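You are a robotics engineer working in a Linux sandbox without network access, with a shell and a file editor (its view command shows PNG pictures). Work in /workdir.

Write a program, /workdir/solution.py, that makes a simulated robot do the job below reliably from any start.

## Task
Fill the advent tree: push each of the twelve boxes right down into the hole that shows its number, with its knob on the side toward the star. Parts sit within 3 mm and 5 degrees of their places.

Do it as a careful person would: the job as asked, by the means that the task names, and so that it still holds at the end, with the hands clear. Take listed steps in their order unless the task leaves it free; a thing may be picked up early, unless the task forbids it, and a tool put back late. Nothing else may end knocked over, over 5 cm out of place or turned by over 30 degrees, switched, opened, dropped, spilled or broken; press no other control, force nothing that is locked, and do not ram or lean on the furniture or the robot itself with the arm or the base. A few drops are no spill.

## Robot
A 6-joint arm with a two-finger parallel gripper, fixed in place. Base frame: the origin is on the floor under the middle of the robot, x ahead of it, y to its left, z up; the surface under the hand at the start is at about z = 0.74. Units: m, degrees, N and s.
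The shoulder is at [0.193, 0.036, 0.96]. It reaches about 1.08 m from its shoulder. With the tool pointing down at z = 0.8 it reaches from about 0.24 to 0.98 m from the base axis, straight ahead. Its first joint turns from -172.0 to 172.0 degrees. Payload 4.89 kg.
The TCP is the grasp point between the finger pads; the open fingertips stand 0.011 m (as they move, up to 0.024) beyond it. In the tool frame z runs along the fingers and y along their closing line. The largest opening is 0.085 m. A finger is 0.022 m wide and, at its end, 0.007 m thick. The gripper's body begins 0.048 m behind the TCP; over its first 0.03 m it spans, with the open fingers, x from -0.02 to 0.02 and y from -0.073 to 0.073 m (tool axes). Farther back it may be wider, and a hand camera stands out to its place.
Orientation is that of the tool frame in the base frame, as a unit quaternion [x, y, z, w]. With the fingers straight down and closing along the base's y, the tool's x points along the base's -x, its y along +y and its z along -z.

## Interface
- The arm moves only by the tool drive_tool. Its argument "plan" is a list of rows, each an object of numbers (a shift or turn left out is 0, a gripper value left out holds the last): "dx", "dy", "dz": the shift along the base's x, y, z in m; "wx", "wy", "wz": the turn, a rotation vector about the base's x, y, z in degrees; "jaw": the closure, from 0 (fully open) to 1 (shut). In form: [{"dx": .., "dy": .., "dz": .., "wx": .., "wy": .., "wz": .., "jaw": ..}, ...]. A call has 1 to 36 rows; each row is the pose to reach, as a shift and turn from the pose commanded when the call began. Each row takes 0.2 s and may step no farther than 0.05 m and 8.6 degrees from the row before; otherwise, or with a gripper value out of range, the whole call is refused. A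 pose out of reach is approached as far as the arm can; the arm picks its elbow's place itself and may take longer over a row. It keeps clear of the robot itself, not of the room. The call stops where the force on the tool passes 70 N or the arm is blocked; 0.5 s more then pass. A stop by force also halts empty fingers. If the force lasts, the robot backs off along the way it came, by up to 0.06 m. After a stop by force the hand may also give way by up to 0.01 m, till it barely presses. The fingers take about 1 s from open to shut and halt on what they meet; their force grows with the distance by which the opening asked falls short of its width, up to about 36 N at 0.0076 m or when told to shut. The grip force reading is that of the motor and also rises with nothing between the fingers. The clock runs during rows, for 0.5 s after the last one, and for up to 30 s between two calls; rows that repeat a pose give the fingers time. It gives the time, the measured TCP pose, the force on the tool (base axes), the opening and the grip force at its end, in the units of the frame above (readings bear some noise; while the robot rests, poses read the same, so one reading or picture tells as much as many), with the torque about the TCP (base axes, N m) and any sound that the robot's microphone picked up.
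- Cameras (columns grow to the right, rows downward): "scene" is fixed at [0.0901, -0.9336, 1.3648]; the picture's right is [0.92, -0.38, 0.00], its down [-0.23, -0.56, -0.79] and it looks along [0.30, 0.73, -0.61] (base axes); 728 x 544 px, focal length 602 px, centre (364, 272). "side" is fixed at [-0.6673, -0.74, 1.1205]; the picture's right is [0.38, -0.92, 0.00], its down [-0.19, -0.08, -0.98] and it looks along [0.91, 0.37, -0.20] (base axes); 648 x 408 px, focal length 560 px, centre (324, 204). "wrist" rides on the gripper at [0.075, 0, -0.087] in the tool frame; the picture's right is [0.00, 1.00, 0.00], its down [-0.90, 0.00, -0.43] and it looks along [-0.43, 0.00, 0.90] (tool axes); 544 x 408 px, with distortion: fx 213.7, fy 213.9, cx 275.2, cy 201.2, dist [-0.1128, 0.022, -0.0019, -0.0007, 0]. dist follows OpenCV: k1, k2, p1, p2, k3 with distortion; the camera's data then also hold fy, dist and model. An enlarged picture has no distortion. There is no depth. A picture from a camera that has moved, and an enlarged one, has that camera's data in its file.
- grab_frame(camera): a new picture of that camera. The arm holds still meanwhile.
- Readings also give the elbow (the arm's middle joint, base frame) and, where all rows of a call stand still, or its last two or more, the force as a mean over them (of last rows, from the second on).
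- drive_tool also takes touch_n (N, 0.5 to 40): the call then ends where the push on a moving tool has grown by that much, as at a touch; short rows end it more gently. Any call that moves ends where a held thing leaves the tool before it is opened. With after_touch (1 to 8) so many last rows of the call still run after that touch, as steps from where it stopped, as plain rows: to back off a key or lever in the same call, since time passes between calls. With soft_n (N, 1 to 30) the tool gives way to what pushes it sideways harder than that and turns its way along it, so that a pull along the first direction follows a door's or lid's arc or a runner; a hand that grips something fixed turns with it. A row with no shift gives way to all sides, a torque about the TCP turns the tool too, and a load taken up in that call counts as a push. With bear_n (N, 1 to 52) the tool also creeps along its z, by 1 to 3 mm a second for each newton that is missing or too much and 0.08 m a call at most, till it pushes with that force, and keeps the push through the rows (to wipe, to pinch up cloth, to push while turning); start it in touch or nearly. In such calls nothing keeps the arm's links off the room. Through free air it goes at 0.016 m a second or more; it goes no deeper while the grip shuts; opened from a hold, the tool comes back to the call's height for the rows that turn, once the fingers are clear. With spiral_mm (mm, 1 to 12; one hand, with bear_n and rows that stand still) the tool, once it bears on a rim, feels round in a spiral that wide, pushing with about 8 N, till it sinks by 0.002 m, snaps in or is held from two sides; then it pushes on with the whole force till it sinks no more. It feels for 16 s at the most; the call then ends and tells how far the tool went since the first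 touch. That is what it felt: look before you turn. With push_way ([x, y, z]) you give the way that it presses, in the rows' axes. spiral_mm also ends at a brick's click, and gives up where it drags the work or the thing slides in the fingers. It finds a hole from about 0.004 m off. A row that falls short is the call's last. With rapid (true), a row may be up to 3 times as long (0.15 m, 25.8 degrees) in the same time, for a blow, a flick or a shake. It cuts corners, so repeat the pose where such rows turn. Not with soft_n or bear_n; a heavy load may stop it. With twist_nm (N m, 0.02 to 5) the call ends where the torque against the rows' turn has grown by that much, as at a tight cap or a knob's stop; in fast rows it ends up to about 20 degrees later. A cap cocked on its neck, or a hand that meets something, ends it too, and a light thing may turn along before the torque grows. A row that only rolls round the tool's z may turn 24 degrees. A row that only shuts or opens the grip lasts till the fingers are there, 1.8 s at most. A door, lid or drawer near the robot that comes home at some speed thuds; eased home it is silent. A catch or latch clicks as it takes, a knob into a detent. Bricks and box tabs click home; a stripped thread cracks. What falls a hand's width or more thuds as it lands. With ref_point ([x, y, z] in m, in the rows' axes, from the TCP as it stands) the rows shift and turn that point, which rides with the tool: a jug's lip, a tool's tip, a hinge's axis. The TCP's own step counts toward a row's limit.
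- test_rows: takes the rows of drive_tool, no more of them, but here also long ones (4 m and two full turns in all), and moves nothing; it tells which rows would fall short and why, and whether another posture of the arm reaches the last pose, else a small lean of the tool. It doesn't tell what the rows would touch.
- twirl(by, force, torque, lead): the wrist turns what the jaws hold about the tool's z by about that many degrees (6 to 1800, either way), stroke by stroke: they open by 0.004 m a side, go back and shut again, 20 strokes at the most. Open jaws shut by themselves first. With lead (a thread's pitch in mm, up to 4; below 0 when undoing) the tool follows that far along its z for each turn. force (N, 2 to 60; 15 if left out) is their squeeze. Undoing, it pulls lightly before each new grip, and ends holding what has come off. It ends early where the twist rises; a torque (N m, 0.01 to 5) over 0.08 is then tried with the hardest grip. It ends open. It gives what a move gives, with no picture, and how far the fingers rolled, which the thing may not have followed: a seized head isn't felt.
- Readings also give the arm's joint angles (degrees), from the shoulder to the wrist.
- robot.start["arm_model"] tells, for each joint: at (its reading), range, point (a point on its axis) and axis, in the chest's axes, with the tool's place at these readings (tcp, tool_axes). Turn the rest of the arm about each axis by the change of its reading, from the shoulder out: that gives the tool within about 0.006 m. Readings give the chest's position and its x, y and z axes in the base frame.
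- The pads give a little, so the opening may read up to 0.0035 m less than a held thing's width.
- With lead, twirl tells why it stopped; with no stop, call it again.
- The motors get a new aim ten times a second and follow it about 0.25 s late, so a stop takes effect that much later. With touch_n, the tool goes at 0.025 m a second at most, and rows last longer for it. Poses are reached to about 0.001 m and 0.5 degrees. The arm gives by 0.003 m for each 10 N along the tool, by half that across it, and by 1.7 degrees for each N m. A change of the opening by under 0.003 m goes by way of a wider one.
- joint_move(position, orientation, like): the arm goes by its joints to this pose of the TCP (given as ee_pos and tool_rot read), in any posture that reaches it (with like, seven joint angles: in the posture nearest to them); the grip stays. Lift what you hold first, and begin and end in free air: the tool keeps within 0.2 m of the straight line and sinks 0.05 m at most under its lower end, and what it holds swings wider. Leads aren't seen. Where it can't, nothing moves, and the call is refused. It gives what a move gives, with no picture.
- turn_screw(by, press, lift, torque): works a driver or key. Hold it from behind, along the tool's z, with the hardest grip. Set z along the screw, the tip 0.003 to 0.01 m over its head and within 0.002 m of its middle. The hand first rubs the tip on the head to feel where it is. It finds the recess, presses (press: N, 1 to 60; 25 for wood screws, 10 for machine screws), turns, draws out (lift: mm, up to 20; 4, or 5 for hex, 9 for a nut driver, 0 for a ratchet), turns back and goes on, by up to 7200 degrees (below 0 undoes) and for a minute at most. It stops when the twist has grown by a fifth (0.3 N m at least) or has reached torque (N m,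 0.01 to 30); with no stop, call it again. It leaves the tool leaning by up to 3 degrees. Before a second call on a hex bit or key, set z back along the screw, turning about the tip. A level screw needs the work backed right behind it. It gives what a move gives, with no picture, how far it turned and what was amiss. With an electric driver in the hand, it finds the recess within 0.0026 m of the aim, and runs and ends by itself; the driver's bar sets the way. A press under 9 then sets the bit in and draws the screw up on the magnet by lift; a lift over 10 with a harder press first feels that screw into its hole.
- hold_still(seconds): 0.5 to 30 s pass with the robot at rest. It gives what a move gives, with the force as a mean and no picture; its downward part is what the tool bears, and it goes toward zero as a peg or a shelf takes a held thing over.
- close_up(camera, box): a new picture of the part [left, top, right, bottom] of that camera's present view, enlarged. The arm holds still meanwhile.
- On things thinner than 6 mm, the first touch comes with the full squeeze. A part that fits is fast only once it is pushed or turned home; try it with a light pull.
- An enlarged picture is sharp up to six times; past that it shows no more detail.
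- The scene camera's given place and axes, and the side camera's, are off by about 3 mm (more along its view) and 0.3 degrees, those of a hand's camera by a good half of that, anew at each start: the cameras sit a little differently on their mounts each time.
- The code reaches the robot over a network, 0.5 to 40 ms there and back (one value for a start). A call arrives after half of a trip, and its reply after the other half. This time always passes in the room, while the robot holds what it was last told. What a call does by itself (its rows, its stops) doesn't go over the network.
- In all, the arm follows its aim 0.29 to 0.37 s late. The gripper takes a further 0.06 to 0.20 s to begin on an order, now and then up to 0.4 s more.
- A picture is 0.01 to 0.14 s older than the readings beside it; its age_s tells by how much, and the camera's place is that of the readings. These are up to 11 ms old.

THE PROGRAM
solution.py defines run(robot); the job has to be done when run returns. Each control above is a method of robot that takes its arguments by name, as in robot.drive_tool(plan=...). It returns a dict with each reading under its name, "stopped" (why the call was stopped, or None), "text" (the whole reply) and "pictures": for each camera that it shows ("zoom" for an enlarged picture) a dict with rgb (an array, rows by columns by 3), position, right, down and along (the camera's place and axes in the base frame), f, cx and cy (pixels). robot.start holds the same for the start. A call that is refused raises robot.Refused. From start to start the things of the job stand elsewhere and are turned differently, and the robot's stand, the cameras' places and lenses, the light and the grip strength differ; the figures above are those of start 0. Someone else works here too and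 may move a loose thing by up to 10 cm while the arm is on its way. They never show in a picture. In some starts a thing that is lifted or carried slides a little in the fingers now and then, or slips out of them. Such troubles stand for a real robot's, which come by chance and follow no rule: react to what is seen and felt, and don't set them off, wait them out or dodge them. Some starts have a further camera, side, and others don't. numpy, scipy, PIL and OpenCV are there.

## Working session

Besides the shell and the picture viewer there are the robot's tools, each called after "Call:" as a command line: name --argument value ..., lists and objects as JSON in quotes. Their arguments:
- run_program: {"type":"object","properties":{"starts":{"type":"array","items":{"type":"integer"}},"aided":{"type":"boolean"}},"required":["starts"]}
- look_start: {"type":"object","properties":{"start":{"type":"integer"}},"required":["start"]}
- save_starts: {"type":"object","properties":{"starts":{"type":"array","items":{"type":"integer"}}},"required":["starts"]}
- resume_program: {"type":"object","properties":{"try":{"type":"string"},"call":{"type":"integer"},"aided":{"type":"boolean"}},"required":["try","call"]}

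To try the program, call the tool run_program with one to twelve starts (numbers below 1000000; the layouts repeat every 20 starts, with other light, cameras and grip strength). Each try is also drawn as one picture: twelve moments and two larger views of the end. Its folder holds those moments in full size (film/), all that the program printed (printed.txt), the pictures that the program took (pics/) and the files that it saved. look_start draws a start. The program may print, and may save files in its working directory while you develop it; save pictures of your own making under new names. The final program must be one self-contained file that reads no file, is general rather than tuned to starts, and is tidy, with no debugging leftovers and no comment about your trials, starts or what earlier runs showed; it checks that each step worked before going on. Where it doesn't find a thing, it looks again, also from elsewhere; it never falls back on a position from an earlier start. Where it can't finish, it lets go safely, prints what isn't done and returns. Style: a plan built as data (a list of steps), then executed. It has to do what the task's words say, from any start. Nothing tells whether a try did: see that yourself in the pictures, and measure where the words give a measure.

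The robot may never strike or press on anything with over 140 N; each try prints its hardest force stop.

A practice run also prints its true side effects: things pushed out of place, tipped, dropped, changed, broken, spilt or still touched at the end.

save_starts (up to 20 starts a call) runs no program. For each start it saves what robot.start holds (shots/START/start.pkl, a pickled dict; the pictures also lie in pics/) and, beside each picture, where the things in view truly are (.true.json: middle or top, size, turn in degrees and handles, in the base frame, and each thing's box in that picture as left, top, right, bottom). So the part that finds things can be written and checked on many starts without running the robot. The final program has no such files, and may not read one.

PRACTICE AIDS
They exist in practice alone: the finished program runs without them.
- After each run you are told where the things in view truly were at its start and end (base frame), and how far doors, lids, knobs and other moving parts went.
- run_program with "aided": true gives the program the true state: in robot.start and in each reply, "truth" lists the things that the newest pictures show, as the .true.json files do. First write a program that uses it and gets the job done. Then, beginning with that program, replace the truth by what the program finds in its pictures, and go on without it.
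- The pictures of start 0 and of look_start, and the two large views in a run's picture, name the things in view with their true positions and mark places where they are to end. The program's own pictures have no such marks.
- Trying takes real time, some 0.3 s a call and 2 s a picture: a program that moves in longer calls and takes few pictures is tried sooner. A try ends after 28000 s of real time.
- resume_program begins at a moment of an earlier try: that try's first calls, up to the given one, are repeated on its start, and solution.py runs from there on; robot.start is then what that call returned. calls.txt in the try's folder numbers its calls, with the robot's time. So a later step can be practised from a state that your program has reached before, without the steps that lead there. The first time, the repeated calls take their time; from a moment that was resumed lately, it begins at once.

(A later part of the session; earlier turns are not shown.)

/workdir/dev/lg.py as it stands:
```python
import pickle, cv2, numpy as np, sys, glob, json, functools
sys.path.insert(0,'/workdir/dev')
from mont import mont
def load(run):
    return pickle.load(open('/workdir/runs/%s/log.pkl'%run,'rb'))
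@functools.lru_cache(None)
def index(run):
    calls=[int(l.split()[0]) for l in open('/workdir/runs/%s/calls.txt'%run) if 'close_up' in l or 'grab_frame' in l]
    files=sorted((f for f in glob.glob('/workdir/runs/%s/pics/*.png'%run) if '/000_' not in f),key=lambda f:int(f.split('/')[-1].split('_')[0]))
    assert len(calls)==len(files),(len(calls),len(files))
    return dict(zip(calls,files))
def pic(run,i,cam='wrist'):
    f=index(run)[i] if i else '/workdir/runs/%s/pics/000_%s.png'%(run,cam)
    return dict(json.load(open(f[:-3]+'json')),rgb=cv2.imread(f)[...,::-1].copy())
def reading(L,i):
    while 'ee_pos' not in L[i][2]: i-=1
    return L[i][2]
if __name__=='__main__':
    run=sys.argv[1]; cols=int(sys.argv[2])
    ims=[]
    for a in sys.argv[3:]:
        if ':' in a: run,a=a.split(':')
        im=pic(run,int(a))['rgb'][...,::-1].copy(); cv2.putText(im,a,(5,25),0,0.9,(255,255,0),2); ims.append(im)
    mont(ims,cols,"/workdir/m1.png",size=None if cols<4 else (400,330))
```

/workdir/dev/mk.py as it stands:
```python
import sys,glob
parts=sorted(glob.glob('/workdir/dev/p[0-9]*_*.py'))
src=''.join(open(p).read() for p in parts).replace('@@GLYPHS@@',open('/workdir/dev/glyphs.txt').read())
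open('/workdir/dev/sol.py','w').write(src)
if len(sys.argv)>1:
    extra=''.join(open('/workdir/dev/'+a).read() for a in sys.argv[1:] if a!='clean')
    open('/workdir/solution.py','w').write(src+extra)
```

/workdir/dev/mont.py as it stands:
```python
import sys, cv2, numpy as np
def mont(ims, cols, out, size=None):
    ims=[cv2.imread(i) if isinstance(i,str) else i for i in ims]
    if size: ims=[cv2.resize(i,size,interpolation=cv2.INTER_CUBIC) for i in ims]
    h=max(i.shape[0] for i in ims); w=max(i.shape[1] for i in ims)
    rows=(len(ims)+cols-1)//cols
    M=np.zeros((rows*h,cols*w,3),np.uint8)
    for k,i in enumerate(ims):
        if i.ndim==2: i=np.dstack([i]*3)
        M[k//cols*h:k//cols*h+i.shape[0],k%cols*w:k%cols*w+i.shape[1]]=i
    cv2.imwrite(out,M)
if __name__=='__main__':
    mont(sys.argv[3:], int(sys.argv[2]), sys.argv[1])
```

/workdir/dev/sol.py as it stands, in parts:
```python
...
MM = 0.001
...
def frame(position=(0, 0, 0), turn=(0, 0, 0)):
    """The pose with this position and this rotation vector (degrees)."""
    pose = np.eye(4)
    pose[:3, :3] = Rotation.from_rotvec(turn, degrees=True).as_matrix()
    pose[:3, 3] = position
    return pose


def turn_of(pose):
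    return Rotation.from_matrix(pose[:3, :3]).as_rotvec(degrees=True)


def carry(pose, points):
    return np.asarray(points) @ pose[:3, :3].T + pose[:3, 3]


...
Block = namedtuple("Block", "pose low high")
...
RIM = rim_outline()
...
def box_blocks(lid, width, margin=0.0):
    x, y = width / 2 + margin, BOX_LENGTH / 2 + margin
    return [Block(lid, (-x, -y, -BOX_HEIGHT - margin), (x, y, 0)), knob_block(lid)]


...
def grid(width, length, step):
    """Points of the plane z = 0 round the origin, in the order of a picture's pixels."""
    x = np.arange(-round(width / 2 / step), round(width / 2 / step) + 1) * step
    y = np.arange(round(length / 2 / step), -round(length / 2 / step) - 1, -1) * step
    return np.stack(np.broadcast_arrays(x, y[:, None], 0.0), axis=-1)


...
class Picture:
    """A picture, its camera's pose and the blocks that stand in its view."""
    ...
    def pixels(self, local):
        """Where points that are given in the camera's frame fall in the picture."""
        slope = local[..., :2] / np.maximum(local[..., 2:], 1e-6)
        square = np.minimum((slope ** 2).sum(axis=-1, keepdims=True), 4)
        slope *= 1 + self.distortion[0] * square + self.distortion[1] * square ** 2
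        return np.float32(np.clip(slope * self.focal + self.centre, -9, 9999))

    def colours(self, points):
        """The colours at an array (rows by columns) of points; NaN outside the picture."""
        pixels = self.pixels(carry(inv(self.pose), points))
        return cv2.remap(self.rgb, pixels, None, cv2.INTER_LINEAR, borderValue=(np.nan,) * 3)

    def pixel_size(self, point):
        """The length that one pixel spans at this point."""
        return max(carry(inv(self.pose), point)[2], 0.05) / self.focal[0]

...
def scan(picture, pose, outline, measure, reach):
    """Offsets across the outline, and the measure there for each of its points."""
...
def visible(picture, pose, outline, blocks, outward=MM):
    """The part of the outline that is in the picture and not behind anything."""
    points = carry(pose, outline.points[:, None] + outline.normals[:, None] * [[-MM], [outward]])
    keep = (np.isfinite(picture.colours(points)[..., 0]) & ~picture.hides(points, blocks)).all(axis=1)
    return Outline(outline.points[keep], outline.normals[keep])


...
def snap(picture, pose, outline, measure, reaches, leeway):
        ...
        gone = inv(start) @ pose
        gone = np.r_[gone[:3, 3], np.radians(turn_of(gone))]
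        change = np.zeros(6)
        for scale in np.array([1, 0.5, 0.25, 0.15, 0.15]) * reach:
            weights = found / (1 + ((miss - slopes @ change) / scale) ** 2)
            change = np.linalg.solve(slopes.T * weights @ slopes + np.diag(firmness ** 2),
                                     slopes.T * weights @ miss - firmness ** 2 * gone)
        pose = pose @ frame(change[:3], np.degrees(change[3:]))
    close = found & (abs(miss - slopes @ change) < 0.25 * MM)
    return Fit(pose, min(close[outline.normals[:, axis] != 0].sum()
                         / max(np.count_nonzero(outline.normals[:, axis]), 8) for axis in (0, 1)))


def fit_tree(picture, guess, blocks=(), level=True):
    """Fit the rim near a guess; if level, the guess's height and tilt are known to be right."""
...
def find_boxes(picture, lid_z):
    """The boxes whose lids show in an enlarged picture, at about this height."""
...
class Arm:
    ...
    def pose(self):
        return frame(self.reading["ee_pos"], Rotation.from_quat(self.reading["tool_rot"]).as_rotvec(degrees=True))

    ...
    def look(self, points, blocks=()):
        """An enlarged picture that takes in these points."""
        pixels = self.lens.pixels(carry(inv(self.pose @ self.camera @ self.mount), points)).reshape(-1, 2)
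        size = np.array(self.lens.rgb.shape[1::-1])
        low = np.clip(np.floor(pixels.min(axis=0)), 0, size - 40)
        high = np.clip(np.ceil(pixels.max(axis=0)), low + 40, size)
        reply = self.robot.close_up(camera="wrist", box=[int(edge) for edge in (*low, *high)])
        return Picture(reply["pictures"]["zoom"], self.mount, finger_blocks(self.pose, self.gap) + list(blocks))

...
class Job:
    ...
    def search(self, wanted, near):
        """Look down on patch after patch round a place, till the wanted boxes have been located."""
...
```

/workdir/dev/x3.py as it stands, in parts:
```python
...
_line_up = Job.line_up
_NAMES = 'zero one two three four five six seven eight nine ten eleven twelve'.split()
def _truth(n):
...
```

Call:
run_program --starts '[22,25,26,28]' --aided true

```text
start 22: the program ran to its end; ended at 91 s after 30 calls; force stops 0; side effects: none; picture: runs/010_start22/film.png
truly, at the start (base frame, m): day one box middle [0.516, -0.581, 0.77], turned 15.0 degrees; day two box middle [0.658, -0.097, 0.77], turned 2.0 degrees; day three box middle [0.351, -0.674, 0.77], turned 47.0 degrees; day four box middle [0.641, -0.248, 0.77], turned -154.0 degrees; day five box middle [0.82, -0.345, 0.77], turned -38.0 degrees; day six box middle [0.445, -0.623, 0.77], turned -71.0 degrees; day seven box middle [0.699, -0.279, 0.77], turned 56.0 degrees; day eight box middle [0.495, -0.711, 0.77], turned 126.0 degrees; day nine box middle [0.747, -0.191, 0.77], turned -98.0 degrees; day ten box middle [0.261, -0.621, 0.77], turned 65.0 degrees; day eleven box middle [0.787, -0.417, 0.77], turned 21.0 degrees; day twelve box middle [0.315, -0.46, 0.77], turned 58.0 degrees; advent tree middle [0.571, -0.423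, 0.765], turned -135.0 degrees; advent project board middle [0.566, -0.417, 0.744], turned -135.0 degrees
truly, at the end (base frame, m): day one box middle [0.516, -0.581, 0.77], turned 15.0 degrees; day two box middle [0.658, -0.097, 0.77], turned 2.0 degrees; day three box middle [0.351, -0.674, 0.77], turned 47.0 degrees; day four box middle [0.641, -0.248, 0.77], turned -154.0 degrees; day five box middle [0.82, -0.345, 0.77], turned -38.0 degrees; day six box middle [0.445, -0.623, 0.77], turned -71.0 degrees; day seven box middle [0.699, -0.279, 0.77], turned 56.0 degrees; day eight box middle [0.495, -0.711, 0.77], turned 126.0 degrees; day nine box middle [0.747, -0.191, 0.77], turned -98.0 degrees; day ten box middle [0.261, -0.621, 0.77], turned 65.0 degrees; day eleven box middle [0.787, -0.417, 0.77], turned 21.0 degrees; day twelve box middle [0.315, -0.46, 0.77], turned 58.0 degrees; advent tree middle [0.571, -0.423, 0.765], turned -135.0 degrees; advent project board middle [0.566, -0.417, 0.744], turned -135.0 degrees
#3 tree [ 559.19 -408.84  780.45   -0.     -0.   -134.84]
#11 tree [ 559.27 -409.14  780.51   -0.     -0.   -134.84]
calibrate the hand's camera: the tree was not where it had been seen
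#20 tree [ 559.26 -408.94  780.65   -0.     -0.   -134.84]
calibrate the hand's camera: the tree was not where it had been seen
#29 tree [ 559.26 -408.84  780.6    -0.     -0.   -134.86]
calibrate the hand's camera: the tree was not where it had been seen
Not done: the boxes [1, 2, 3, 4, 5, 6, 7, 8, 9, 10, 11, 12] were not seen to sit in their holes.
real 126 s

start 25: the program ran to its end; ended at 3543 s after 1662 calls; force stops 0; side effects: none; picture: runs/010_start25/film.png
truly, at the start (base frame, m): day one box middle [0.481, -0.431, 0.77], turned 49.0 degrees; day two box middle [0.641, 0.09, 0.77], turned 165.0 degrees; day three box middle [0.308, -0.453, 0.77], turned 132.0 degrees; day four box middle [0.479, -0.055, 0.77], turned -58.0 degrees; day five box middle [0.817, -0.029, 0.77], turned 98.0 degrees; day six box middle [0.397, -0.323, 0.77], turned -52.0 degrees; day seven box middle [0.589, -0.091, 0.77], turned 126.0 degrees; day eight box middle [0.486, -0.515, 0.77], turned -171.0 degrees; day nine box middle [0.708, -0.046, 0.77], turned -177.0 degrees; day ten box middle [0.262, -0.368, 0.77], turned -132.0 degrees; day eleven box middle [0.66, -0.154, 0.77], turned 70.0 degrees; day twelve box middle [0.296, -0.299, 0.77], turned -81.0 degrees; advent tree middle [0.536, -0.246, 0.765], turned -135.0 degrees; advent project board middle [0.53, -0.241, 0.744], turned -135.0 degrees
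truly, at the end (base frame, m): day one box middle [0.584, -0.294, 0.776], turned -135.0 degrees; day two box middle [0.571, -0.247, 0.776], turned -135.0 degrees; day three box middle [0.537, -0.281, 0.776], turned -135.0 degrees; day four box middle [0.559, -0.198, 0.776], turned -135.0 degrees; day five box middle [0.524, -0.233, 0.776], turned -135.0 degrees; day six box middle [0.489, -0.268, 0.776], turned -135.0 degrees; day seven box middle [0.543, -0.154, 0.776], turned -135.0 degrees; day eight box middle [0.507, -0.189, 0.776], turned -135.0 degrees; day nine box middle [0.48, -0.216, 0.776], turned -135.0 degrees; day ten box middle [0.445, -0.252, 0.776], turned -135.0 degrees; day eleven box middle [0.481, -0.156, 0.776], turned -135.0 degrees; day twelve box middle [0.446, -0.19, 0.776], turned -135.0 degrees; advent tree middle [0.536, -0.246, 0.765], turned -135.0 degrees; advent project board middle [0.53, -0.241, 0.744], turned -135.0 degrees
.] l0 h-135 s0.98
   #1584 saw 6:[ 489. -268.  783.] l0 h-135 s0.97 10:[ 445. -252.  783.] l0 h-135 s0.98
   #1586 saw 6:[ 489. -268.  783.] l0 h-135 s0.98 10:[ 445. -251.  783.] l0 h-135 s0.98
   #1589 saw 9:[ 448. -324.  769.] l90 h177 s0.71 3:[ 535. -276.  776.] l4 h-134 s0.88
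   #1591 saw 10:[ 444. -252.  783.] l0 h-135 s0.98 6:[ 489. -268.  783.] l0 h-135 s0.97
#1591 shape q 0.63 [(0.109, 0.46), (0.109, 0.37), (0.109, 0.14), (0.109, 0.05)]
TRUTH 9 [([0.445, -0.318, 0.768], 90)]
#1591 studied 9 [ 447. -309.  787.] True l90 [ 447. -317.  769.] s0.00
#1592 free grip on the fallen box 46 best 15.226 chosen 15.226 [ 448. -324.  793.] z [-0.17  0.47 -0.87] x [-0.4   0.78  0.49] (0.034,)
#1596 took 0.034 0.0349 phi 60
#1597 free spot for the box 300 best 0.013 chosen 0.013 [ 485. -457.  792.] z [ 0.   -0.57 -0.82] x [ 0.    0.82 -0.57] ()
   #1600 t=3442.2 stopped in row 12: the held thing left the tool ['heard: thud', 'heard: thud'] F [0.3, 0.4, -0.5] gap 0.0 [0.4804, -0.4434, 0.8944]
put box 9 into its hole: the move was stopped in row 12: the held thing left the tool; the commanded pose is now the measured one
#1616 shape q 0.72 [(0.109, 0.41), (0.109, 0.33), (0.108, 0.41), (0.108, 0.29)]
TRUTH 9 [([0.426, -0.432, 0.766], 90)]
#1616 studied 9 [ 440. -440.  787.] True l88 [ 426. -431.  766.] s0.00
#1617 free grip on the fallen box 78 best 28.529 chosen 28.529 [ 426. -431.  780.] z [ 0.46  0.11 -0.88] x [0.81 0.36 0.47] (0.034,)
#1622 took 0.034 0.0393 phi 60
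#1623 free spot for the box 297 best 0.012 chosen 0.012 [ 485. -464.  782.] z [ 0.   -0.57 -0.82] x [ 0.    0.82 -0.57] ()
   #1629 t=3507.8 stopped in row 6: TOUCH  F [-1.4, 0.0, 0.1] gap 0.0389 [0.4844, -0.4638, 0.7806]
#1631 set down
   #1633 saw 9:[ 485. -465.  777.] l1 h-90 s0.97
#1639 picked 9 t 3523.0 real 2796 q6 -58.4 gap 0.0113 hand [ 0.12 -0.22  1.29 -0.04 -0.17  0.17]
   #1643 rel [ 0.46 -1.19 54.16  0.17  0.35  0.34] hand [-0.41 -0.89  1.1  -0.09 -0.22  0.23] s0.85 tree [ 523.9 -233.1] -135.14 sup 0.99
   #1646 rel [-0.33 -0.45 30.33  0.07 -0.1  -0.14] hand [-0.42 -0.36  0.88 -0.01 -0.25  0.28] s0.85 tree [ 524.2 -233.1] -135.13 sup 0.97
   #1647 t=3531.5 stopped in row 10: TOUCH  F [-0.4, -0.6, 0.2] gap 0.0113 [0.4871, -0.2236, 0.8082]
   #1649 rel [-0.52  0.24 -0.04 -0.08 -0.11 -0.1 ] hand [-0.31 -0.28  0.8  -0.17 -0.24  0.27] s0.86 tree [ 524.1 -233.3] -135.17 sup 0.99
#1661 seated [1, 2, 3, 4, 5, 6, 7, 8, 9, 10, 11, 12]
Done: all twelve boxes sit right down in their holes.
real 2814 s

start 26: the program ran to its end; ended at 1520 s after 731 calls; force stops 0; side effects: none; picture: runs/010_start26/film.png
truly, at the start (base frame, m): day one box middle [0.802, -0.014, 0.77], turned 18.0 degrees; day two box middle [0.486, 0.495, 0.77], turned -90.0 degrees; day three box middle [0.608, -0.13, 0.77], turned -145.0 degrees; day four box middle [0.5, 0.353, 0.77], turned -86.0 degrees; day five box middle [0.732, 0.405, 0.77], turned -112.0 degrees; day six box middle [0.667, -0.039, 0.77], turned -129.0 degrees; day seven box middle [0.598, 0.364, 0.77], turned -81.0 degrees; day eight box middle [0.708, -0.161, 0.77], turned -114.0 degrees; day nine box middle [0.597, 0.499, 0.77], turned -28.0 degrees; day ten box middle [0.508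, -0.141, 0.77], turned 116.0 degrees; day eleven box middle [0.726, 0.322, 0.77], turned -82.0 degrees; day twelve box middle [0.536, -0.041, 0.77], turned -116.0 degrees; advent tree middle [0.652, 0.155, 0.765], turned -90.0 degrees; advent project board middle [0.645, 0.155, 0.744], turned -90.0 degrees
truly, at the end (base frame, m): day one box middle [0.721, 0.155, 0.776], turned -90.0 degrees; day two box middle [0.678, 0.179, 0.776], turned -90.0 degrees; day three box middle [0.677, 0.13, 0.776], turned -90.0 degrees; day four box middle [0.635, 0.205, 0.776], turned -90.0 degrees; day five box middle [0.635, 0.155, 0.776], turned -90.0 degrees; day six box middle [0.634, 0.106, 0.776], turned -90.0 degrees; day seven box middle [0.591, 0.224, 0.776], turned -90.0 degrees; day eight box middle [0.592, 0.175, 0.776], turned -90.0 degrees; day nine box middle [0.591, 0.136, 0.776], turned -90.0 degrees; day ten box middle [0.592, 0.086, 0.776], turned -90.0 degrees; day eleven box middle [0.549, 0.179, 0.776], turned -90.0 degrees; day twelve box middle [0.549, 0.13, 0.776], turned -90.0 degrees; advent tree middle [0.652, 0.155, 0.765], turned -90.0 degrees; advent project board middle [0.645, 0.155, 0.744], turned -90.0 degrees
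.28 -0.16] hand [-0.63 -0.41  0.43 -0.28 -0.19  0.22] s0.97 tree [634.8 155.7] -90.19 sup 0.93
   #653 rel [-0.09 -0.03 30.37 -0.01 -0.44  0.34] hand [-0.7  -0.29  0.53 -0.24 -0.22  0.28] s0.97 tree [634.8 156. ] -90.17 sup 0.96
   #654 t=1340.5 stopped in row 10: TOUCH  F [0.1, -1.2, 0.6] gap 0.0112 [0.5583, 0.1795, 0.8079]
   #656 rel [ 0.21 -0.25 -0.03 -0.08 -0.21  0.31] hand [-1.04 -0.46  0.4  -0.31  0.01  0.27] s0.96 tree [634.6 155.9] -90.15 sup 0.96
#664 picked 12 t 1350.4 real 1180 q6 5.3 gap 0.0111 hand [-0.71  0.91  0.67 -0.16 -0.62  0.28]
put box 12 into its hole: INDUCED DROP
   #674 saw 1:[720. 156. 782.] l0 h-90 s0.98 2:[677. 180. 782.] l0 h-90 s0.98 4:[634. 206. 782.] l0 h-90 s0.97 5:[634. 156. 782.] l0 h-90 s0.97 8:[591. 176. 782.] l0 h-90 s0.98 7:[591. 225. 782.] l0 h-90 s0.98 3:[676. 134. 792.] l25 h-90 s0.72
   #676 saw 1:[721. 155. 782.] l1 h-90 s0.96 2:[677. 180. 783.] l0 h-90 s0.98 4:[635. 206. 783.] l0 h-90 s0.95
   #678 saw 4:[635. 205. 782.] l0 h-90 s0.97
   #680 saw 4:[635. 206. 783.] l0 h-90 s0.96
   #685 saw 4:[635. 205. 783.] l0 h-90 s0.97 12:[703. 268. 768.] l90 h92 s0.77
#685 shape q 0.90 [(0.176, 0.29), (0.176, 0.27), (0.14, 0.96), (0.14, 0.38)]
TRUTH 12 [([0.698, 0.262, 0.768], 90)]
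#685 studied 12 [687. 264. 787.] True l90 [698. 263. 768.] s0.00
#686 free grip on the fallen box 66 best 27.613 chosen 27.613 [698. 263. 781.] z [-0.34 -0.37 -0.87] x [ 0.58  0.65 -0.5 ] (0.044,)
#691 took 0.044 0.0436 phi 60
#692 free spot for the box 300 best 0.011 chosen 0.011 [662. 336. 781.] z [ 0.    0.57 -0.82] x [0.   0.82 0.57] ()
   #698 t=1476.4 stopped in row 6: TOUCH  F [0.9, 0.6, 0.5] gap 0.0436 [0.6625, 0.3359, 0.7809]
#700 set down
   #702 saw 12:[662. 338. 776.] l1 h-1 s0.98
#708 picked 12 t 1498.0 real 1317 q6 -70.9 gap 0.0115 hand [-0.04  0.4   0.88  0.11  0.47 -0.21]
   #712 rel [-1.07 -0.18 55.81 -0.09  0.06 -0.16] hand [-1.03  0.22  0.72  0.02  0.31 -0.18] s0.96 tree [634.7 156. ] -90.14 sup 0.99
   #715 rel [ 0.22  0.16 29.09  0.13 -0.32 -0.09] hand [-1.01  0.26  1.01  0.01  0.26 -0.24] s0.96 tree [634.8 156. ] -90.16 sup 0.83
   #716 t=1507.3 stopped in row 10: TOUCH  F [0.8, -0.5, 0.8] gap 0.0115 [0.5585, 0.1305, 0.8076]
   #718 rel [ 0.36  0.52 -0.12 -0.07 -0.11 -0.05] hand [-0.84  0.46  0.86 -0.19  0.48 -0.2 ] s0.97 tree [635.  155.7] -90.15 sup 0.88
#730 seated [1, 2, 3, 4, 5, 6, 7, 8, 9, 10, 11, 12]
#730 seated [1, 2, 3, 4, 5, 6, 7, 8, 9, 10, 11, 12]
Done: all twelve boxes sit right down in their holes.
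real 1337 s

start 28: the program ran to its end; ended at 2554 s after 1405 calls; force stops 0; side effects: none; picture: runs/010_start28/film.png
truly, at the start (base frame, m): day one box middle [0.544, -0.528, 0.77], turned 116.0 degrees; day two box middle [0.786, -0.075, 0.77], turned 113.0 degrees; day three box middle [0.432, -0.549, 0.77], turned -141.0 degrees; day four box middle [0.612, -0.066, 0.77], turned -64.0 degrees; day five box middle [0.853, -0.244, 0.77], turned -89.0 degrees; day six box middle [0.455, -0.48, 0.77], turned -101.0 degrees; day seven box middle [0.686, -0.226, 0.77], turned -45.0 degrees; day eight box middle [0.485, -0.639, 0.77], turned 1.0 degrees; day nine box middle [0.764, -0.195, 0.77], turned 97.0 degrees; day ten box middle [0.247, -0.472, 0.77], turned -16.0 degrees; day eleven box middle [0.762, -0.331, 0.77], turned -68.0 degrees; day twelve box middle [0.321, -0.404, 0.77], turned -53.0 degrees; advent tree middle [0.571, -0.352, 0.765], turned -135.0 degrees
truly, at the end (base frame, m): day one box middle [0.618, -0.399, 0.776], turned -134.0 degrees; day two box middle [0.605, -0.353, 0.776], turned -134.0 degrees; day three box middle [0.571, -0.387, 0.776], turned -134.0 degrees; day four box middle [0.592, -0.304, 0.776], turned -135.0 degrees; day five box middle [0.557, -0.34, 0.776], turned -134.0 degrees; day six box middle [0.672, -0.363, 0.766], turned -21.0 degrees; day seven box middle [0.575, -0.26, 0.776], turned -135.0 degrees; day eight box middle [0.54, -0.296, 0.776], turned -134.0 degrees; day nine box middle [0.513, -0.323, 0.776], turned -134.0 degrees; day ten box middle [0.478, -0.359, 0.776], turned -135.0 degrees; day eleven box middle [0.513, -0.263, 0.776], turned -134.0 degrees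; day twelve box middle [0.479, -0.297, 0.776], turned -134.0 degrees; advent tree middle [0.57, -0.352, 0.765], turned -134.0 degrees; advent project board middle [0.566, -0.346, 0.744], turned -135.0 degrees
92 10:[ 478. -359.  784.] l1 h-134 s0.97 12:[ 480. -297.  783.] l0 h-134 s0.89
   #1263 saw 11:[ 513. -263.  783.] l0 h-134 s0.98 12:[ 480. -297.  783.] l0 h-134 s0.97
   #1265 saw 12:[ 480. -297.  783.] l0 h-134 s0.96
#1294 shape q 0.13 [(0.028, 0.2), (0.028, 0.18), (0.015, 0.0)]
TRUTH 6 [([0.672, -0.363, 0.766], 90)]
#1294 studied 6 [ 945. -241.  788.] False l0 [ 634. -373.  840.] s0.97
#1305 shape q 0.14 [(0.075, 0.3), (0.075, 0.17), (0.039, 0.28), (0.039, 0.22)]
TRUTH 6 [([0.672, -0.363, 0.766], 90)]
#1305 studied 6 [1016. -193.  788.] False l0 [ 634. -373.  840.] s0.97
#1316 shape q 0.12 [(0.043, 0.18), (0.043, 0.06), (0.015, 0.0)]
TRUTH 6 [([0.672, -0.363, 0.766], 90)]
#1316 studied 6 [1120. -204.  788.] False l0 [ 634. -373.  840.] s0.97
#1329 shape q 0.10 [(0.05, 0.42), (0.05, 0.21), (0.046, 0.48), (0.046, 0.14)]
TRUTH 6 [([0.672, -0.363, 0.766], 90)]
#1329 studied 6 [ 981. -285.  788.] False l0 [ 634. -373.  840.] s0.97
   #1333 saw 1:[ 619. -399.  784.] l1 h-134 s0.98 2:[ 606. -351.  781.] l2 h-134 s0.97
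   #1335 saw 1:[ 619. -400.  784.] l0 h-134 s0.98 2:[ 605. -353.  783.] l0 h-134 s0.97 4:[ 592. -304.  784.] l0 h-135 s0.96 8:[ 540. -296.  783.] l0 h-134 s0.98 7:[ 575. -260.  784.] l0 h-134 s0.97
   #1337 saw 1:[ 619. -399.  784.] l1 h-134 s0.97 2:[ 606. -352.  783.] l0 h-134 s0.97 5:[ 557. -340.  784.] l0 h-134 s0.97 4:[ 592. -304.  784.] l1 h-135 s0.95 10:[ 478. -359.  783.] l0 h-134 s0.98 8:[ 540. -295.  784.] l0 h-134 s0.98 9:[ 512. -324.  797.] l26 h-134 s0.88 9:[ 513. -323.  784.] l0 h-134 s0.97
   #1349 saw 1:[ 619. -399.  783.] l1 h-134 s0.98 2:[ 604. -354.  778.] l4 h-134 s0.88
   #1355 saw 5:[ 558. -340.  783.] l1 h-134 s0.97 8:[ 540. -296.  783.] l0 h-134 s0.98 11:[ 513. -263.  783.] l0 h-134 s0.98
   #1357 saw 5:[ 558. -340.  783.] l0 h-134 s0.97 4:[ 592. -303.  785.] l1 h-135 s0.93 8:[ 540. -295.  784.] l1 h-134 s0.98 10:[ 479. -359.  783.] l0 h-134 s0.97 11:[ 513. -262.  784.] l0 h-134 s0.98 12:[ 480. -297.  783.] l1 h-134 s0.97
#1388 shape q 0.15 [(0.015, 0.0), (0.01, 0.14)]
TRUTH 6 [([0.672, -0.363, 0.766], 90)]
#1388 studied 6 [1041. -245.  788.] False l0 [ 634. -373.  840.] s0.97
#1401 shape q 0.14 [(0.051, 0.24), (0.051, 0.21), (0.015, 0.0)]
TRUTH 6 [([0.672, -0.363, 0.766], 90)]
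#1401 studied 6 [ 987. -213.  788.] False l0 [ 634. -373.  840.] s0.97
put box 6 into its hole: no picture shows the boxes [6]
#1404 seated [1, 2, 3, 4, 5, 7, 8, 9, 10, 11, 12]
Not done: the boxes [6] were not seen to sit in their holes.
real 2094 s
```

```bash
cd /workdir/dev; cat > t12.py <<'E'
from lg import *
from sol import *
np.set_printoptions(suppress=True,precision=2,linewidth=200)
run=sys.argv[1]; L,E=load(run); P={e[1]:e for e in E if e[0]=='pic'}
for e in [e for e in E if e[0]=='tree'][:int(sys.argv[2])]:
    _,c,guess,blocks,a,k,r=e
    print(c,k,'sup %.2f'%r[1],(inv(guess)@r[0])[:3,3]*1000,turn_of(inv(guess)@r[0]))
E
python3 t12.py 010_start22 6; grep -c . ../runs/010_start2*/printed.txt; grep -h "into its hole:" ../runs/010_start2[568]/printed.txt | grep -v INDUCED | cut -c1-150
```

```text
3 {'level': False} sup 0.72 [-0.24 -0.68  0.45] [-0.05 -0.25  0.16]
5 {'level': False} sup 0.79 [ 0.14  0.27 -0.36] [-0.   -0.23 -0.01]
7 {'level': False} sup 0.48 [ 0.6  -0.34  0.13] [-0.07 -0.22  0.02]
11 {'level': False} sup 0.65 [ 0.83 -0.06  0.06] [-0.06 -0.26  0.16]
14 {'level': False} sup 0.75 [-0.19  0.2  -0.23] [ 0.02 -0.15  0.01]
16 {'level': False} sup 0.47 [ 0.25 -0.52  0.04] [-0.01 -0.22  0.02]
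../runs/010_start22/printed.txt:9
../runs/010_start25/printed.txt:553
../runs/010_start26/printed.txt:231
../runs/010_start28/printed.txt:418
put box 3 into its hole: there is no free grip on the fallen box within reach
put box 6 into its hole: the fingers shut to 0 mm, not to 12 mm
put box 9 into its hole: no picture shows the boxes [9]
put box 9 into its hole: the move was stopped in row 12: the held thing left the tool; the commanded pose is now the measured one
put box 6 into its hole: no picture shows the boxes [6]
put box 6 into its hole: no picture shows the boxes [6]
```

```bash
cd /workdir/dev; grep -n -A14 "box 6 into its hole: INDUCED" ../runs/010_start28/printed.txt | cut -c1-170
```

```text
113:put box 6 into its hole: INDUCED DROP
114-   #370 saw 1:[ 620. -400.  784.] l1 h-135 s0.98 2:[ 606. -352.  783.] l0 h-135 s0.97 4:[ 594. -303.  783.] l2 h-135 s0.91 5:[ 559. -340.  783.] l2 h-135 s0.94 11:[ 7
115-   #372 saw 9:[ 764. -195.  777.] l0 h97 s0.93 7:[ 686. -226.  777.] l1 h-45 s0.91
116-   #374 saw 2:[ 607. -352.  783.] l1 h-135 s0.97 5:[ 559. -340.  782.] l3 h-135 s0.97 4:[ 595. -303.  783.] l2 h-135 s0.95 7:[ 686. -225.  778.] l1 h-45 s0.97
117-   #376 saw 5:[ 559. -339.  784.] l0 h-135 s0.95 12:[ 321. -404.  777.] l0 h-53 s0.90
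118-   #380 saw 8:[ 485. -639.  777.] l0 h1 s0.91
119-   #384 saw 11:[ 763. -331.  777.] l0 h-68 s0.98
120-   #386 saw 11:[ 763. -331.  777.] l0 h-68 s0.98 9:[ 764. -195.  777.] l0 h97 s0.97 7:[ 686. -226.  777.] l0 h-45 s0.97
121-   #396 saw 12:[ 321. -404.  777.] l0 h-53 s0.97
122-   #398 saw 12:[ 322. -404.  778.] l0 h-53 s0.97 10:[ 247. -471.  778.] l0 h-16 s0.97
123-   #400 saw 12:[ 321. -403.  776.] l1 h-53 s0.93
124-   #402 saw 8:[ 486. -639.  778.] l0 h1 s0.92
125-   #404 saw 8:[ 485. -639.  777.] l0 h1 s0.98
126-#425 shape q 0.14 [(0.063, 0.26), (0.063, 0.16), (0.015, 0.0)]
127-TRUTH 6 [([0.672, -0.363, 0.766], 90)]
```

```bash
cd /workdir/dev; cat > t13.py <<'E'
from lg import *
from sol import *
ims=[]
for a in sys.argv[1:]:
    run,c=a.split(':'); c=int(c); L,E=load(run); P={e[1]:e for e in E if e[0]=='pic'}
    p=Picture(pic(run,c),P[c][2],[Block(*b) for b in P[c][3]]); im=np.uint8(p.rgb[...,::-1]).copy()
    for e in E:
        if e[0]=='tree' and e[1]==c:
            _,c,guess,blocks,a,k,r=e; blocks=[Block(*b) for b in blocks]
            f=fit_tree(p,guess,blocks,*a,**k); o=visible(p,f.pose,RIM,blocks,0)
            off,st=scan(p,f.pose,o,rim_edge,0.6*MM); miss=off[st.argmax(1)]
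            for q,m,s in zip(p.pixels(carry(inv(p.pose),carry(f.pose,o.points))),miss,st.max(1)):
                cv2.circle(im,tuple(map(int,q)),2,(255,0,0) if s<1 else (0,255,0) if abs(m)<0.25*MM else (0,0,255),-1)
            print(c,f.support,p.pixel_size(f.pose[:3,3])*1000,'miss pct',np.percentile(miss[st.max(1)>1]*1000,[10,25,50,75,90]).round(2))
    ims.append(cv2.resize(im,(750,750*im.shape[0]//im.shape[1])))
h=max(map(len,ims)); cv2.imwrite('/workdir/m1.png',np.hstack([np.pad(i,((0,h-len(i)),(0,0),(0,0))) for i in ims]))
E
python3 t13.py 010_start22:7 010_start28:370
```

```text
7 0.48 0.7839749843776044 miss pct [0.   0.   0.26 0.26 0.52]
```

View /workdir/m1.png

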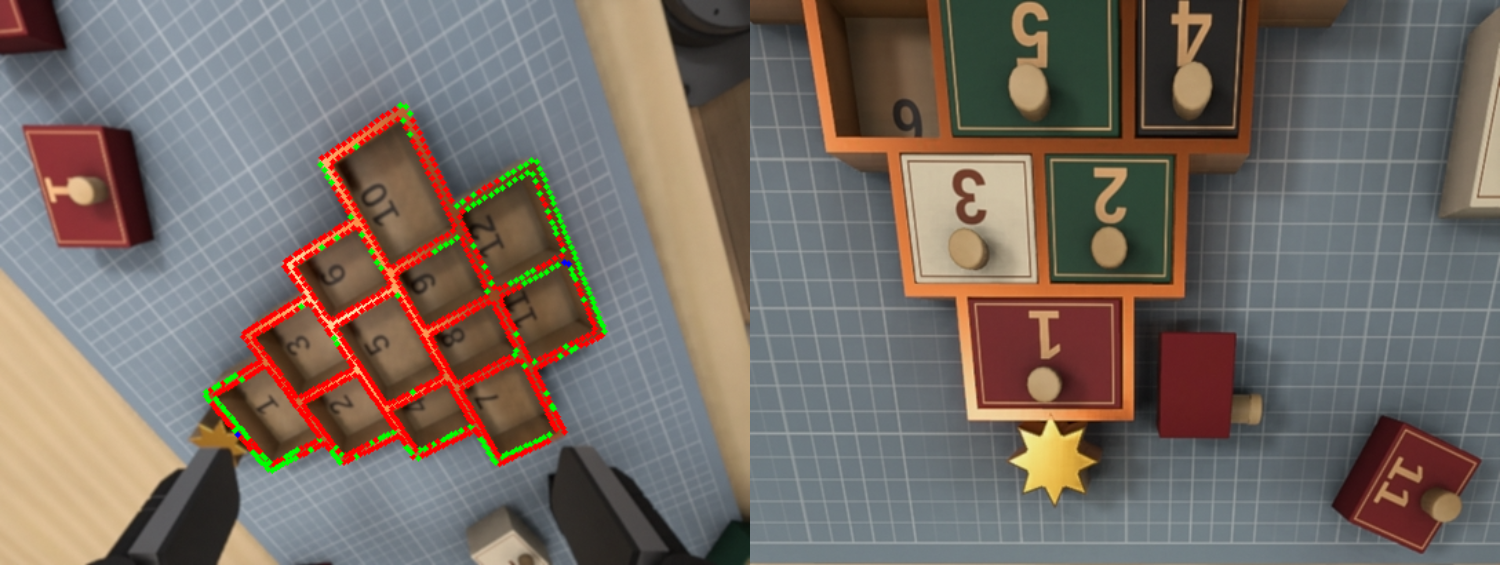

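```bash
cd /workdir/dev; cat > t14.py <<'E'
from lg import *
from sol import *
np.set_printoptions(suppress=True,precision=2,linewidth=200)
run='010_start28'; L,E=load(run); P={e[1]:e for e in E if e[0]=='pic'}
def picture(c): return Picture(pic(run,c),P[c][2],[Block(*b) for b in P[c][3]])
cs=sorted(index(run))
for c in [c for c in cs if c<70][7:]+[c for c in cs if 345<c<372]:
    for b in find_boxes(picture(c),0.777):
        if b.number in (1,6,11): print(c,b.number,b.colour,'%.2f'%b.score)
p=picture(370); print(np.median(p.colours(grid(0.02,0.02,MM)+(0.667,-0.368,0.783)),axis=(0,1)))
E
python3 t14.py; grep -n "studied\|shape q" ../runs/010_start25/printed.txt | cut -c1-110 | awk '/shape/{q=$4} /studied/{print $0, "q="q; q=""}' | head -70
```

```text
25 6 [96.   37.88 37.12] 0.97
27 1 [120.5   48.44  48.74] 0.98
27 6 [116.07  46.27  46.79] 0.79
29 1 [119.43  49.48  50.1 ] 0.95
31 11 [101.65  42.02  39.28] 0.98
50 1 [108.17  45.18  46.65] 0.98
53 1 [80.83 32.7  32.94] 0.97
63 1 [102.    40.2   39.06] 0.98
66 1 [97.63 38.61 39.16] 0.98
69 1 [66.66 24.   24.12] 0.97
357 6 [96.59 35.03 35.81] 0.97
360 6 [73.69 24.06 25.  ] 0.97
370 1 [112.97  45.39  45.33] 0.98
370 11 [99.   34.97 34.5 ] 0.98
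[102.88  31.    32.75]
49:#146 studied 1 [ 465. -335.  787.] True l90 [ 493. -333.  770.] s0.00 q=0.79
78:#244 studied 3 [ 634. -202.  787.] True l150 [ 633. -191.  766.] s0.00 q=0.84
86:#258 studied 3 [ 642. -189.  787.] True l153 [ 633. -191.  764.] s0.00 q=0.83
100:#285 studied 3 [ 667. -216.  787.] True l141 [ 660. -227.  769.] s0.00 q=0.89
109:#317 studied 3 [617.  11. 787.] True l91 [623.  14. 772.] s0.00 q=0.85
117:#339 studied 3 [ 445. -406.  787.] True l0 [ 448. -415.  770.] s0.97 q=
130:#367 studied 3 [ 402. -287.  787.] False l0 [ 439. -376.  770.] s0.97 q=0.16
133:#369 studied 3 [ 457. -306.  787.] True l0 [ 439. -376.  770.] s0.97 q=
168:#498 studied 6 [ 540. -365.  787.] True l91 [ 564. -361.  768.] s0.00 q=0.81
192:#571 studied 7 [ 618. -140.  787.] True l82 [ 627. -134.  782.] s0.00 q=0.80
207:#607 studied 7 [ 406. -337.  787.] True l0 [ 398. -322.  770.] s0.97 q=
222:#655 studied 8 [ 527. -353.  787.] True l90 [ 527. -363.  770.] s0.00 q=0.81
243:#717 studied 9 [ 446. -309.  787.] False l0 [ 433. -277.  842.] s0.94 q=0.43
246:#730 studied 9 [ 375. -146.  787.] False l0 [ 433. -277.  842.] s0.94 q=0.05
249:#741 studied 9 [ 406. -115.  787.] False l0 [ 433. -277.  842.] s0.94 q=0.03
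252:#752 studied 9 [435. -66. 787.] False l0 [ 433. -277.  842.] s0.94 q=0.01
260:#763 studied 9 [ 449. -175.  787.] False l0 [ 433. -277.  842.] s0.94 q=0.06
268:#774 studied 9 [ 482. -142.  787.] False l0 [ 433. -277.  842.] s0.94 q=0.22
277:#787 studied 9 [ 253. -267.  787.] False l0 [ 433. -277.  842.] s0.94 q=0.30
285:#798 studied 9 [ 284. -236.  787.] False l0 [ 433. -277.  842.] s0.94 q=0.24
290:#811 studied 9 [ 198. -451.  787.] False l0 [ 433. -277.  842.] s0.94 q=0.02
298:#822 studied 9 [ 198. -322.  787.] False l0 [ 433. -277.  842.] s0.94 q=0.06
302:#835 studied 9 [ 227. -482.  787.] False l0 [ 433. -277.  842.] s0.94 q=0.17
305:#848 studied 9 [ 263. -518.  787.] False l0 [ 433. -277.  842.] s0.94 q=0.01
308:#859 studied 9 [ 326. -580.  787.] False l0 [ 433. -277.  842.] s0.94 q=0.03
311:#870 studied 9 [ 296. -551.  787.] False l0 [ 433. -277.  842.] s0.94 q=0.04
314:#881 studied 9 [ 352. -606.  787.] False l0 [ 433. -277.  842.] s0.94 q=0.14
323:#896 studied 9 [ 610. -319.  787.] False l0 [ 433. -277.  842.] s0.94 q=0.18
332:#909 studied 9 [ 460. -234.  787.] False l0 [ 433. -277.  842.] s0.94 q=0.12
335:#922 studied 9 [484. -17. 787.] False l0 [ 433. -277.  842.] s0.94 q=0.08
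338:#933 studied 9 [632. 161. 787.] False l0 [ 433. -277.  842.] s0.94 q=0.12
341:#946 studied 9 [447.  54. 787.] False l0 [ 433. -277.  842.] s0.94 q=0.03
344:#957 studied 9 [555. 241. 787.] False l0 [ 433. -277.  842.] s0.94 q=0.12
347:#968 studied 9 [542.  61. 787.] False l0 [ 433. -277.  842.] s0.94 q=0.11
350:#982 studied 9 [269. -42. 787.] False l0 [ 433. -277.  842.] s0.94 q=0.02
353:#993 studied 9 [308. -82. 787.] False l0 [ 433. -277.  842.] s0.94 q=0.04
356:#1006 studied 9 [ 369. -112.  787.] False l0 [ 433. -277.  842.] s0.94 q=0.12
359:#1017 studied 9 [399. -81. 787.] False l0 [ 433. -277.  842.] s0.94 q=0.02
362:#1028 studied 9 [ 324. -156.  787.] False l0 [ 433. -277.  842.] s0.94 q=0.05
365:#1044 studied 9 [ 138. -339.  787.] False l0 [ 433. -277.  842.] s0.94 q=0.01
369:#1057 studied 9 [ 160. -360.  787.] False l0 [ 433. -277.  842.] s0.94 q=0.09
372:#1074 studied 9 [ 436. -592.  787.] False l0 [ 433. -277.  842.] s0.94 q=0.08
375:#1093 studied 9 [ 938. -203.  787.] False l0 [ 433. -277.  842.] s0.94 q=0.15
378:#1104 studied 9 [ 918. -112.  787.] False l0 [ 433. -277.  842.] s0.94 q=0.17
381:#1115 studied 9 [ 887. -149.  787.] False l0 [ 433. -277.  842.] s0.94 q=0.22
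389:#1134 studied 9 [ 327. -186.  787.] False l0 [ 433. -277.  842.] s0.94 q=0.08
392:#1145 studied 9 [470. -46. 787.] False l0 [ 433. -277.  842.] s0.94 q=0.02
401:#1161 studied 9 [ 225. -280.  787.] False l0 [ 433. -277.  842.] s0.94 q=0.03
404:#1176 studied 9 [ 323. -697.  787.] False l0 [ 433. -277.  842.] s0.94 q=0.10
407:#1189 studied 9 [ 453. -550.  787.] False l0 [ 433. -277.  842.] s0.94 q=0.03
410:#1200 studied 9 [ 549. -454.  787.] False l0 [ 433. -277.  842.] s0.94 q=0.01
416:#1217 studied 9 [586.  80. 787.] False l0 [ 433. -277.  842.] s0.94 q=0.14
419:#1230 studied 9 [548. 138. 787.] False l0 [ 433. -277.  842.] s0.94 q=0.08
422:#1242 studied 9 [379.  -9. 787.] False l0 [ 433. -277.  842.] s0.94 q=0.01
425:#1255 studied 9 [ 297. -191.  787.] False l0 [ 433. -277.  842.] s0.94 q=0.08
431:#1270 studied 9 [ 167. -436.  787.] False l0 [ 433. -277.  842.] s0.94 q=0.16
434:#1289 studied 9 [ 347. -675.  787.] False l0 [ 433. -277.  842.] s0.94 q=0.19
437:#1300 studied 9 [ 223. -822.  787.] False l0 [ 433. -277.  842.] s0.94 q=0.01
440:#1313 studied 9 [ 405. -682.  787.] False l0 [ 433. -277.  842.] s0.94 q=0.13
443:#1326 studied 9 [ 374. -642.  787.] False l0 [ 433. -277.  842.] s0.94 q=0.20
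446:#1343 studied 9 [ 694. -326.  787.] False l0 [ 433. -277.  842.] s0.94 q=0.05
457:#1373 studied 10 [ 480. -306.  787.] True l52 [ 508. -320.  784.] s0.98 q=
480:#1441 studied 11 [ 466. -336.  787.] True l148 [ 471. -352.  766.] s0.00 q=1.02
488:#1469 studied 11 [ 481. -474.  787.] True l89 [ 484. -482.  770.] s0.00 q=0.93
509:#1531 studied 12 [ 647. -252.  787.] True l89 [ 646. -261.  771.] s0.00 q=0.72
531:#1591 studied 9 [ 447. -309.  787.] True l90 [ 447. -317.  769.] s0.00 q=0.63
539:#1616 studied 9 [ 440. -440.  787.] True l88 [ 426. -431.  766.] s0.00 q=0.72
```

```bash
cd /workdir/dev; sed -i 's/close = found & (abs(miss - slopes @ change) < 0.25 \* MM)/close = found \& (abs(miss - slopes @ change) < max(0.25 * MM, 0.7 * picture.pixel_size(pose[:3, 3])))/' p2_vision.py; python3 mk.py
cat > t15.py <<'E'
from lg import *
from sol import *
import re
NAMES='zero one two three four five six seven eight nine ten eleven twelve'.split()
spots=[];studies=[]
for run in sys.argv[2:]:
    L,E=load(run); P={e[1]:e for e in E if e[0]=='pic'}
    def picture(c): return Picture(pic(run,c),P[c][2],[Block(*b) for b in P[c][3]])
    cs=sorted(index(run)); own={}
    txt=open('/workdir/runs/%s/printed.txt'%run).read()
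    first=int(re.search(r'#(\d+) picked',txt).group(1))
    for m in re.finditer(r'#(\d+) saw (.*)',txt):
        c=int(m.group(1))
        if c<first:
            for b in find_boxes(picture(c),0.777):
                if b.score>0.88 or b.number not in own: own[b.number]=b
    trees=[(e[1],e[6][0]) for e in E if e[0]=='tree' and e[6][1]>0.5]
    state={}; states={}
    for i,l in enumerate(L):
        for t in l[2].get('truth',[]):
            w=t['name'].split()
            if w[0]=='day': state[NAMES.index(w[1])]=t
        states[i]=dict(state)
    def others(c,n):
        return [b for m,t in states[c].items() if m!=n and t['tilt']<10 for b in box_blocks(frame(np.array(t['centre'])+(0,0,0.007),(0,0,t['turn'])),own[m].width,2*MM)]
    lost={}; cur=None; last=0
    for line in txt.split('\n'):
        m=re.match(r'\s*#(\d+)',line)
        if m: last=int(m.group(1))
        m=re.match(r'put box (\d+) into its hole: INDUCED',line)
        if m: lost[last]=int(m.group(1))
        m=re.match(r'#(\d+) studied (\d+) \[(.*?)\] \w+ .* s(.*)',line)
        if m and '#%s shape'%m.group(1) in txt:
            c,n=int(m.group(1)),int(m.group(2)); k=cs.index(c)
            studies.append(dict(run=run,n=n,calls=cs[k-4:k+1],near=np.array(m.group(3).split(),float)/1000,truth=states[c][n],own=own[n],others=others(c,n),tree=[t for cc,t in trees if cc<c][-1]))
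    for c in cs:
        if c<first or L[c][0]!='close_up': continue
        p=picture(c)
        if abs(p.eye[2]-1.057)<0.006:
            n=lost[max(k for k in lost if k<c)]
            if run=='010_start28' and c>1200: n=6
            ax=p.pose[:3,:3]@np.r_[(np.array(p.rgb.shape[1::-1])/2-p.centre)/p.focal,1]; mid=p.eye+ax*(0.787-p.eye[2])/ax[2]
            place=frame(mid,(0,0,np.degrees(np.arctan2(p.pose[1,0],p.pose[0,0]))))
            spots.append(dict(run=run,c=c,n=n,place=place,own=own[n],truth=states[c][n],others=others(c,n)))
pickle.dump((spots,studies),open(sys.argv[1],'wb')); print(len(spots),len(studies))
E
python3 - <<'E'
import pickle
L,E=pickle.load(open('/workdir/runs/010_start26/log.pkl','rb')); print(L[30][2].get('truth',L[31][2].get('truth'))[0])
E
```

```text
{'name': 'day one box', 'centre': [0.802, -0.014, 0.77], 'size': [0.056, 0.038, 0.042], 'yaw': 18.0, 'tilt': 0, 'foot_top_z': [0.749, 0.791]}
```

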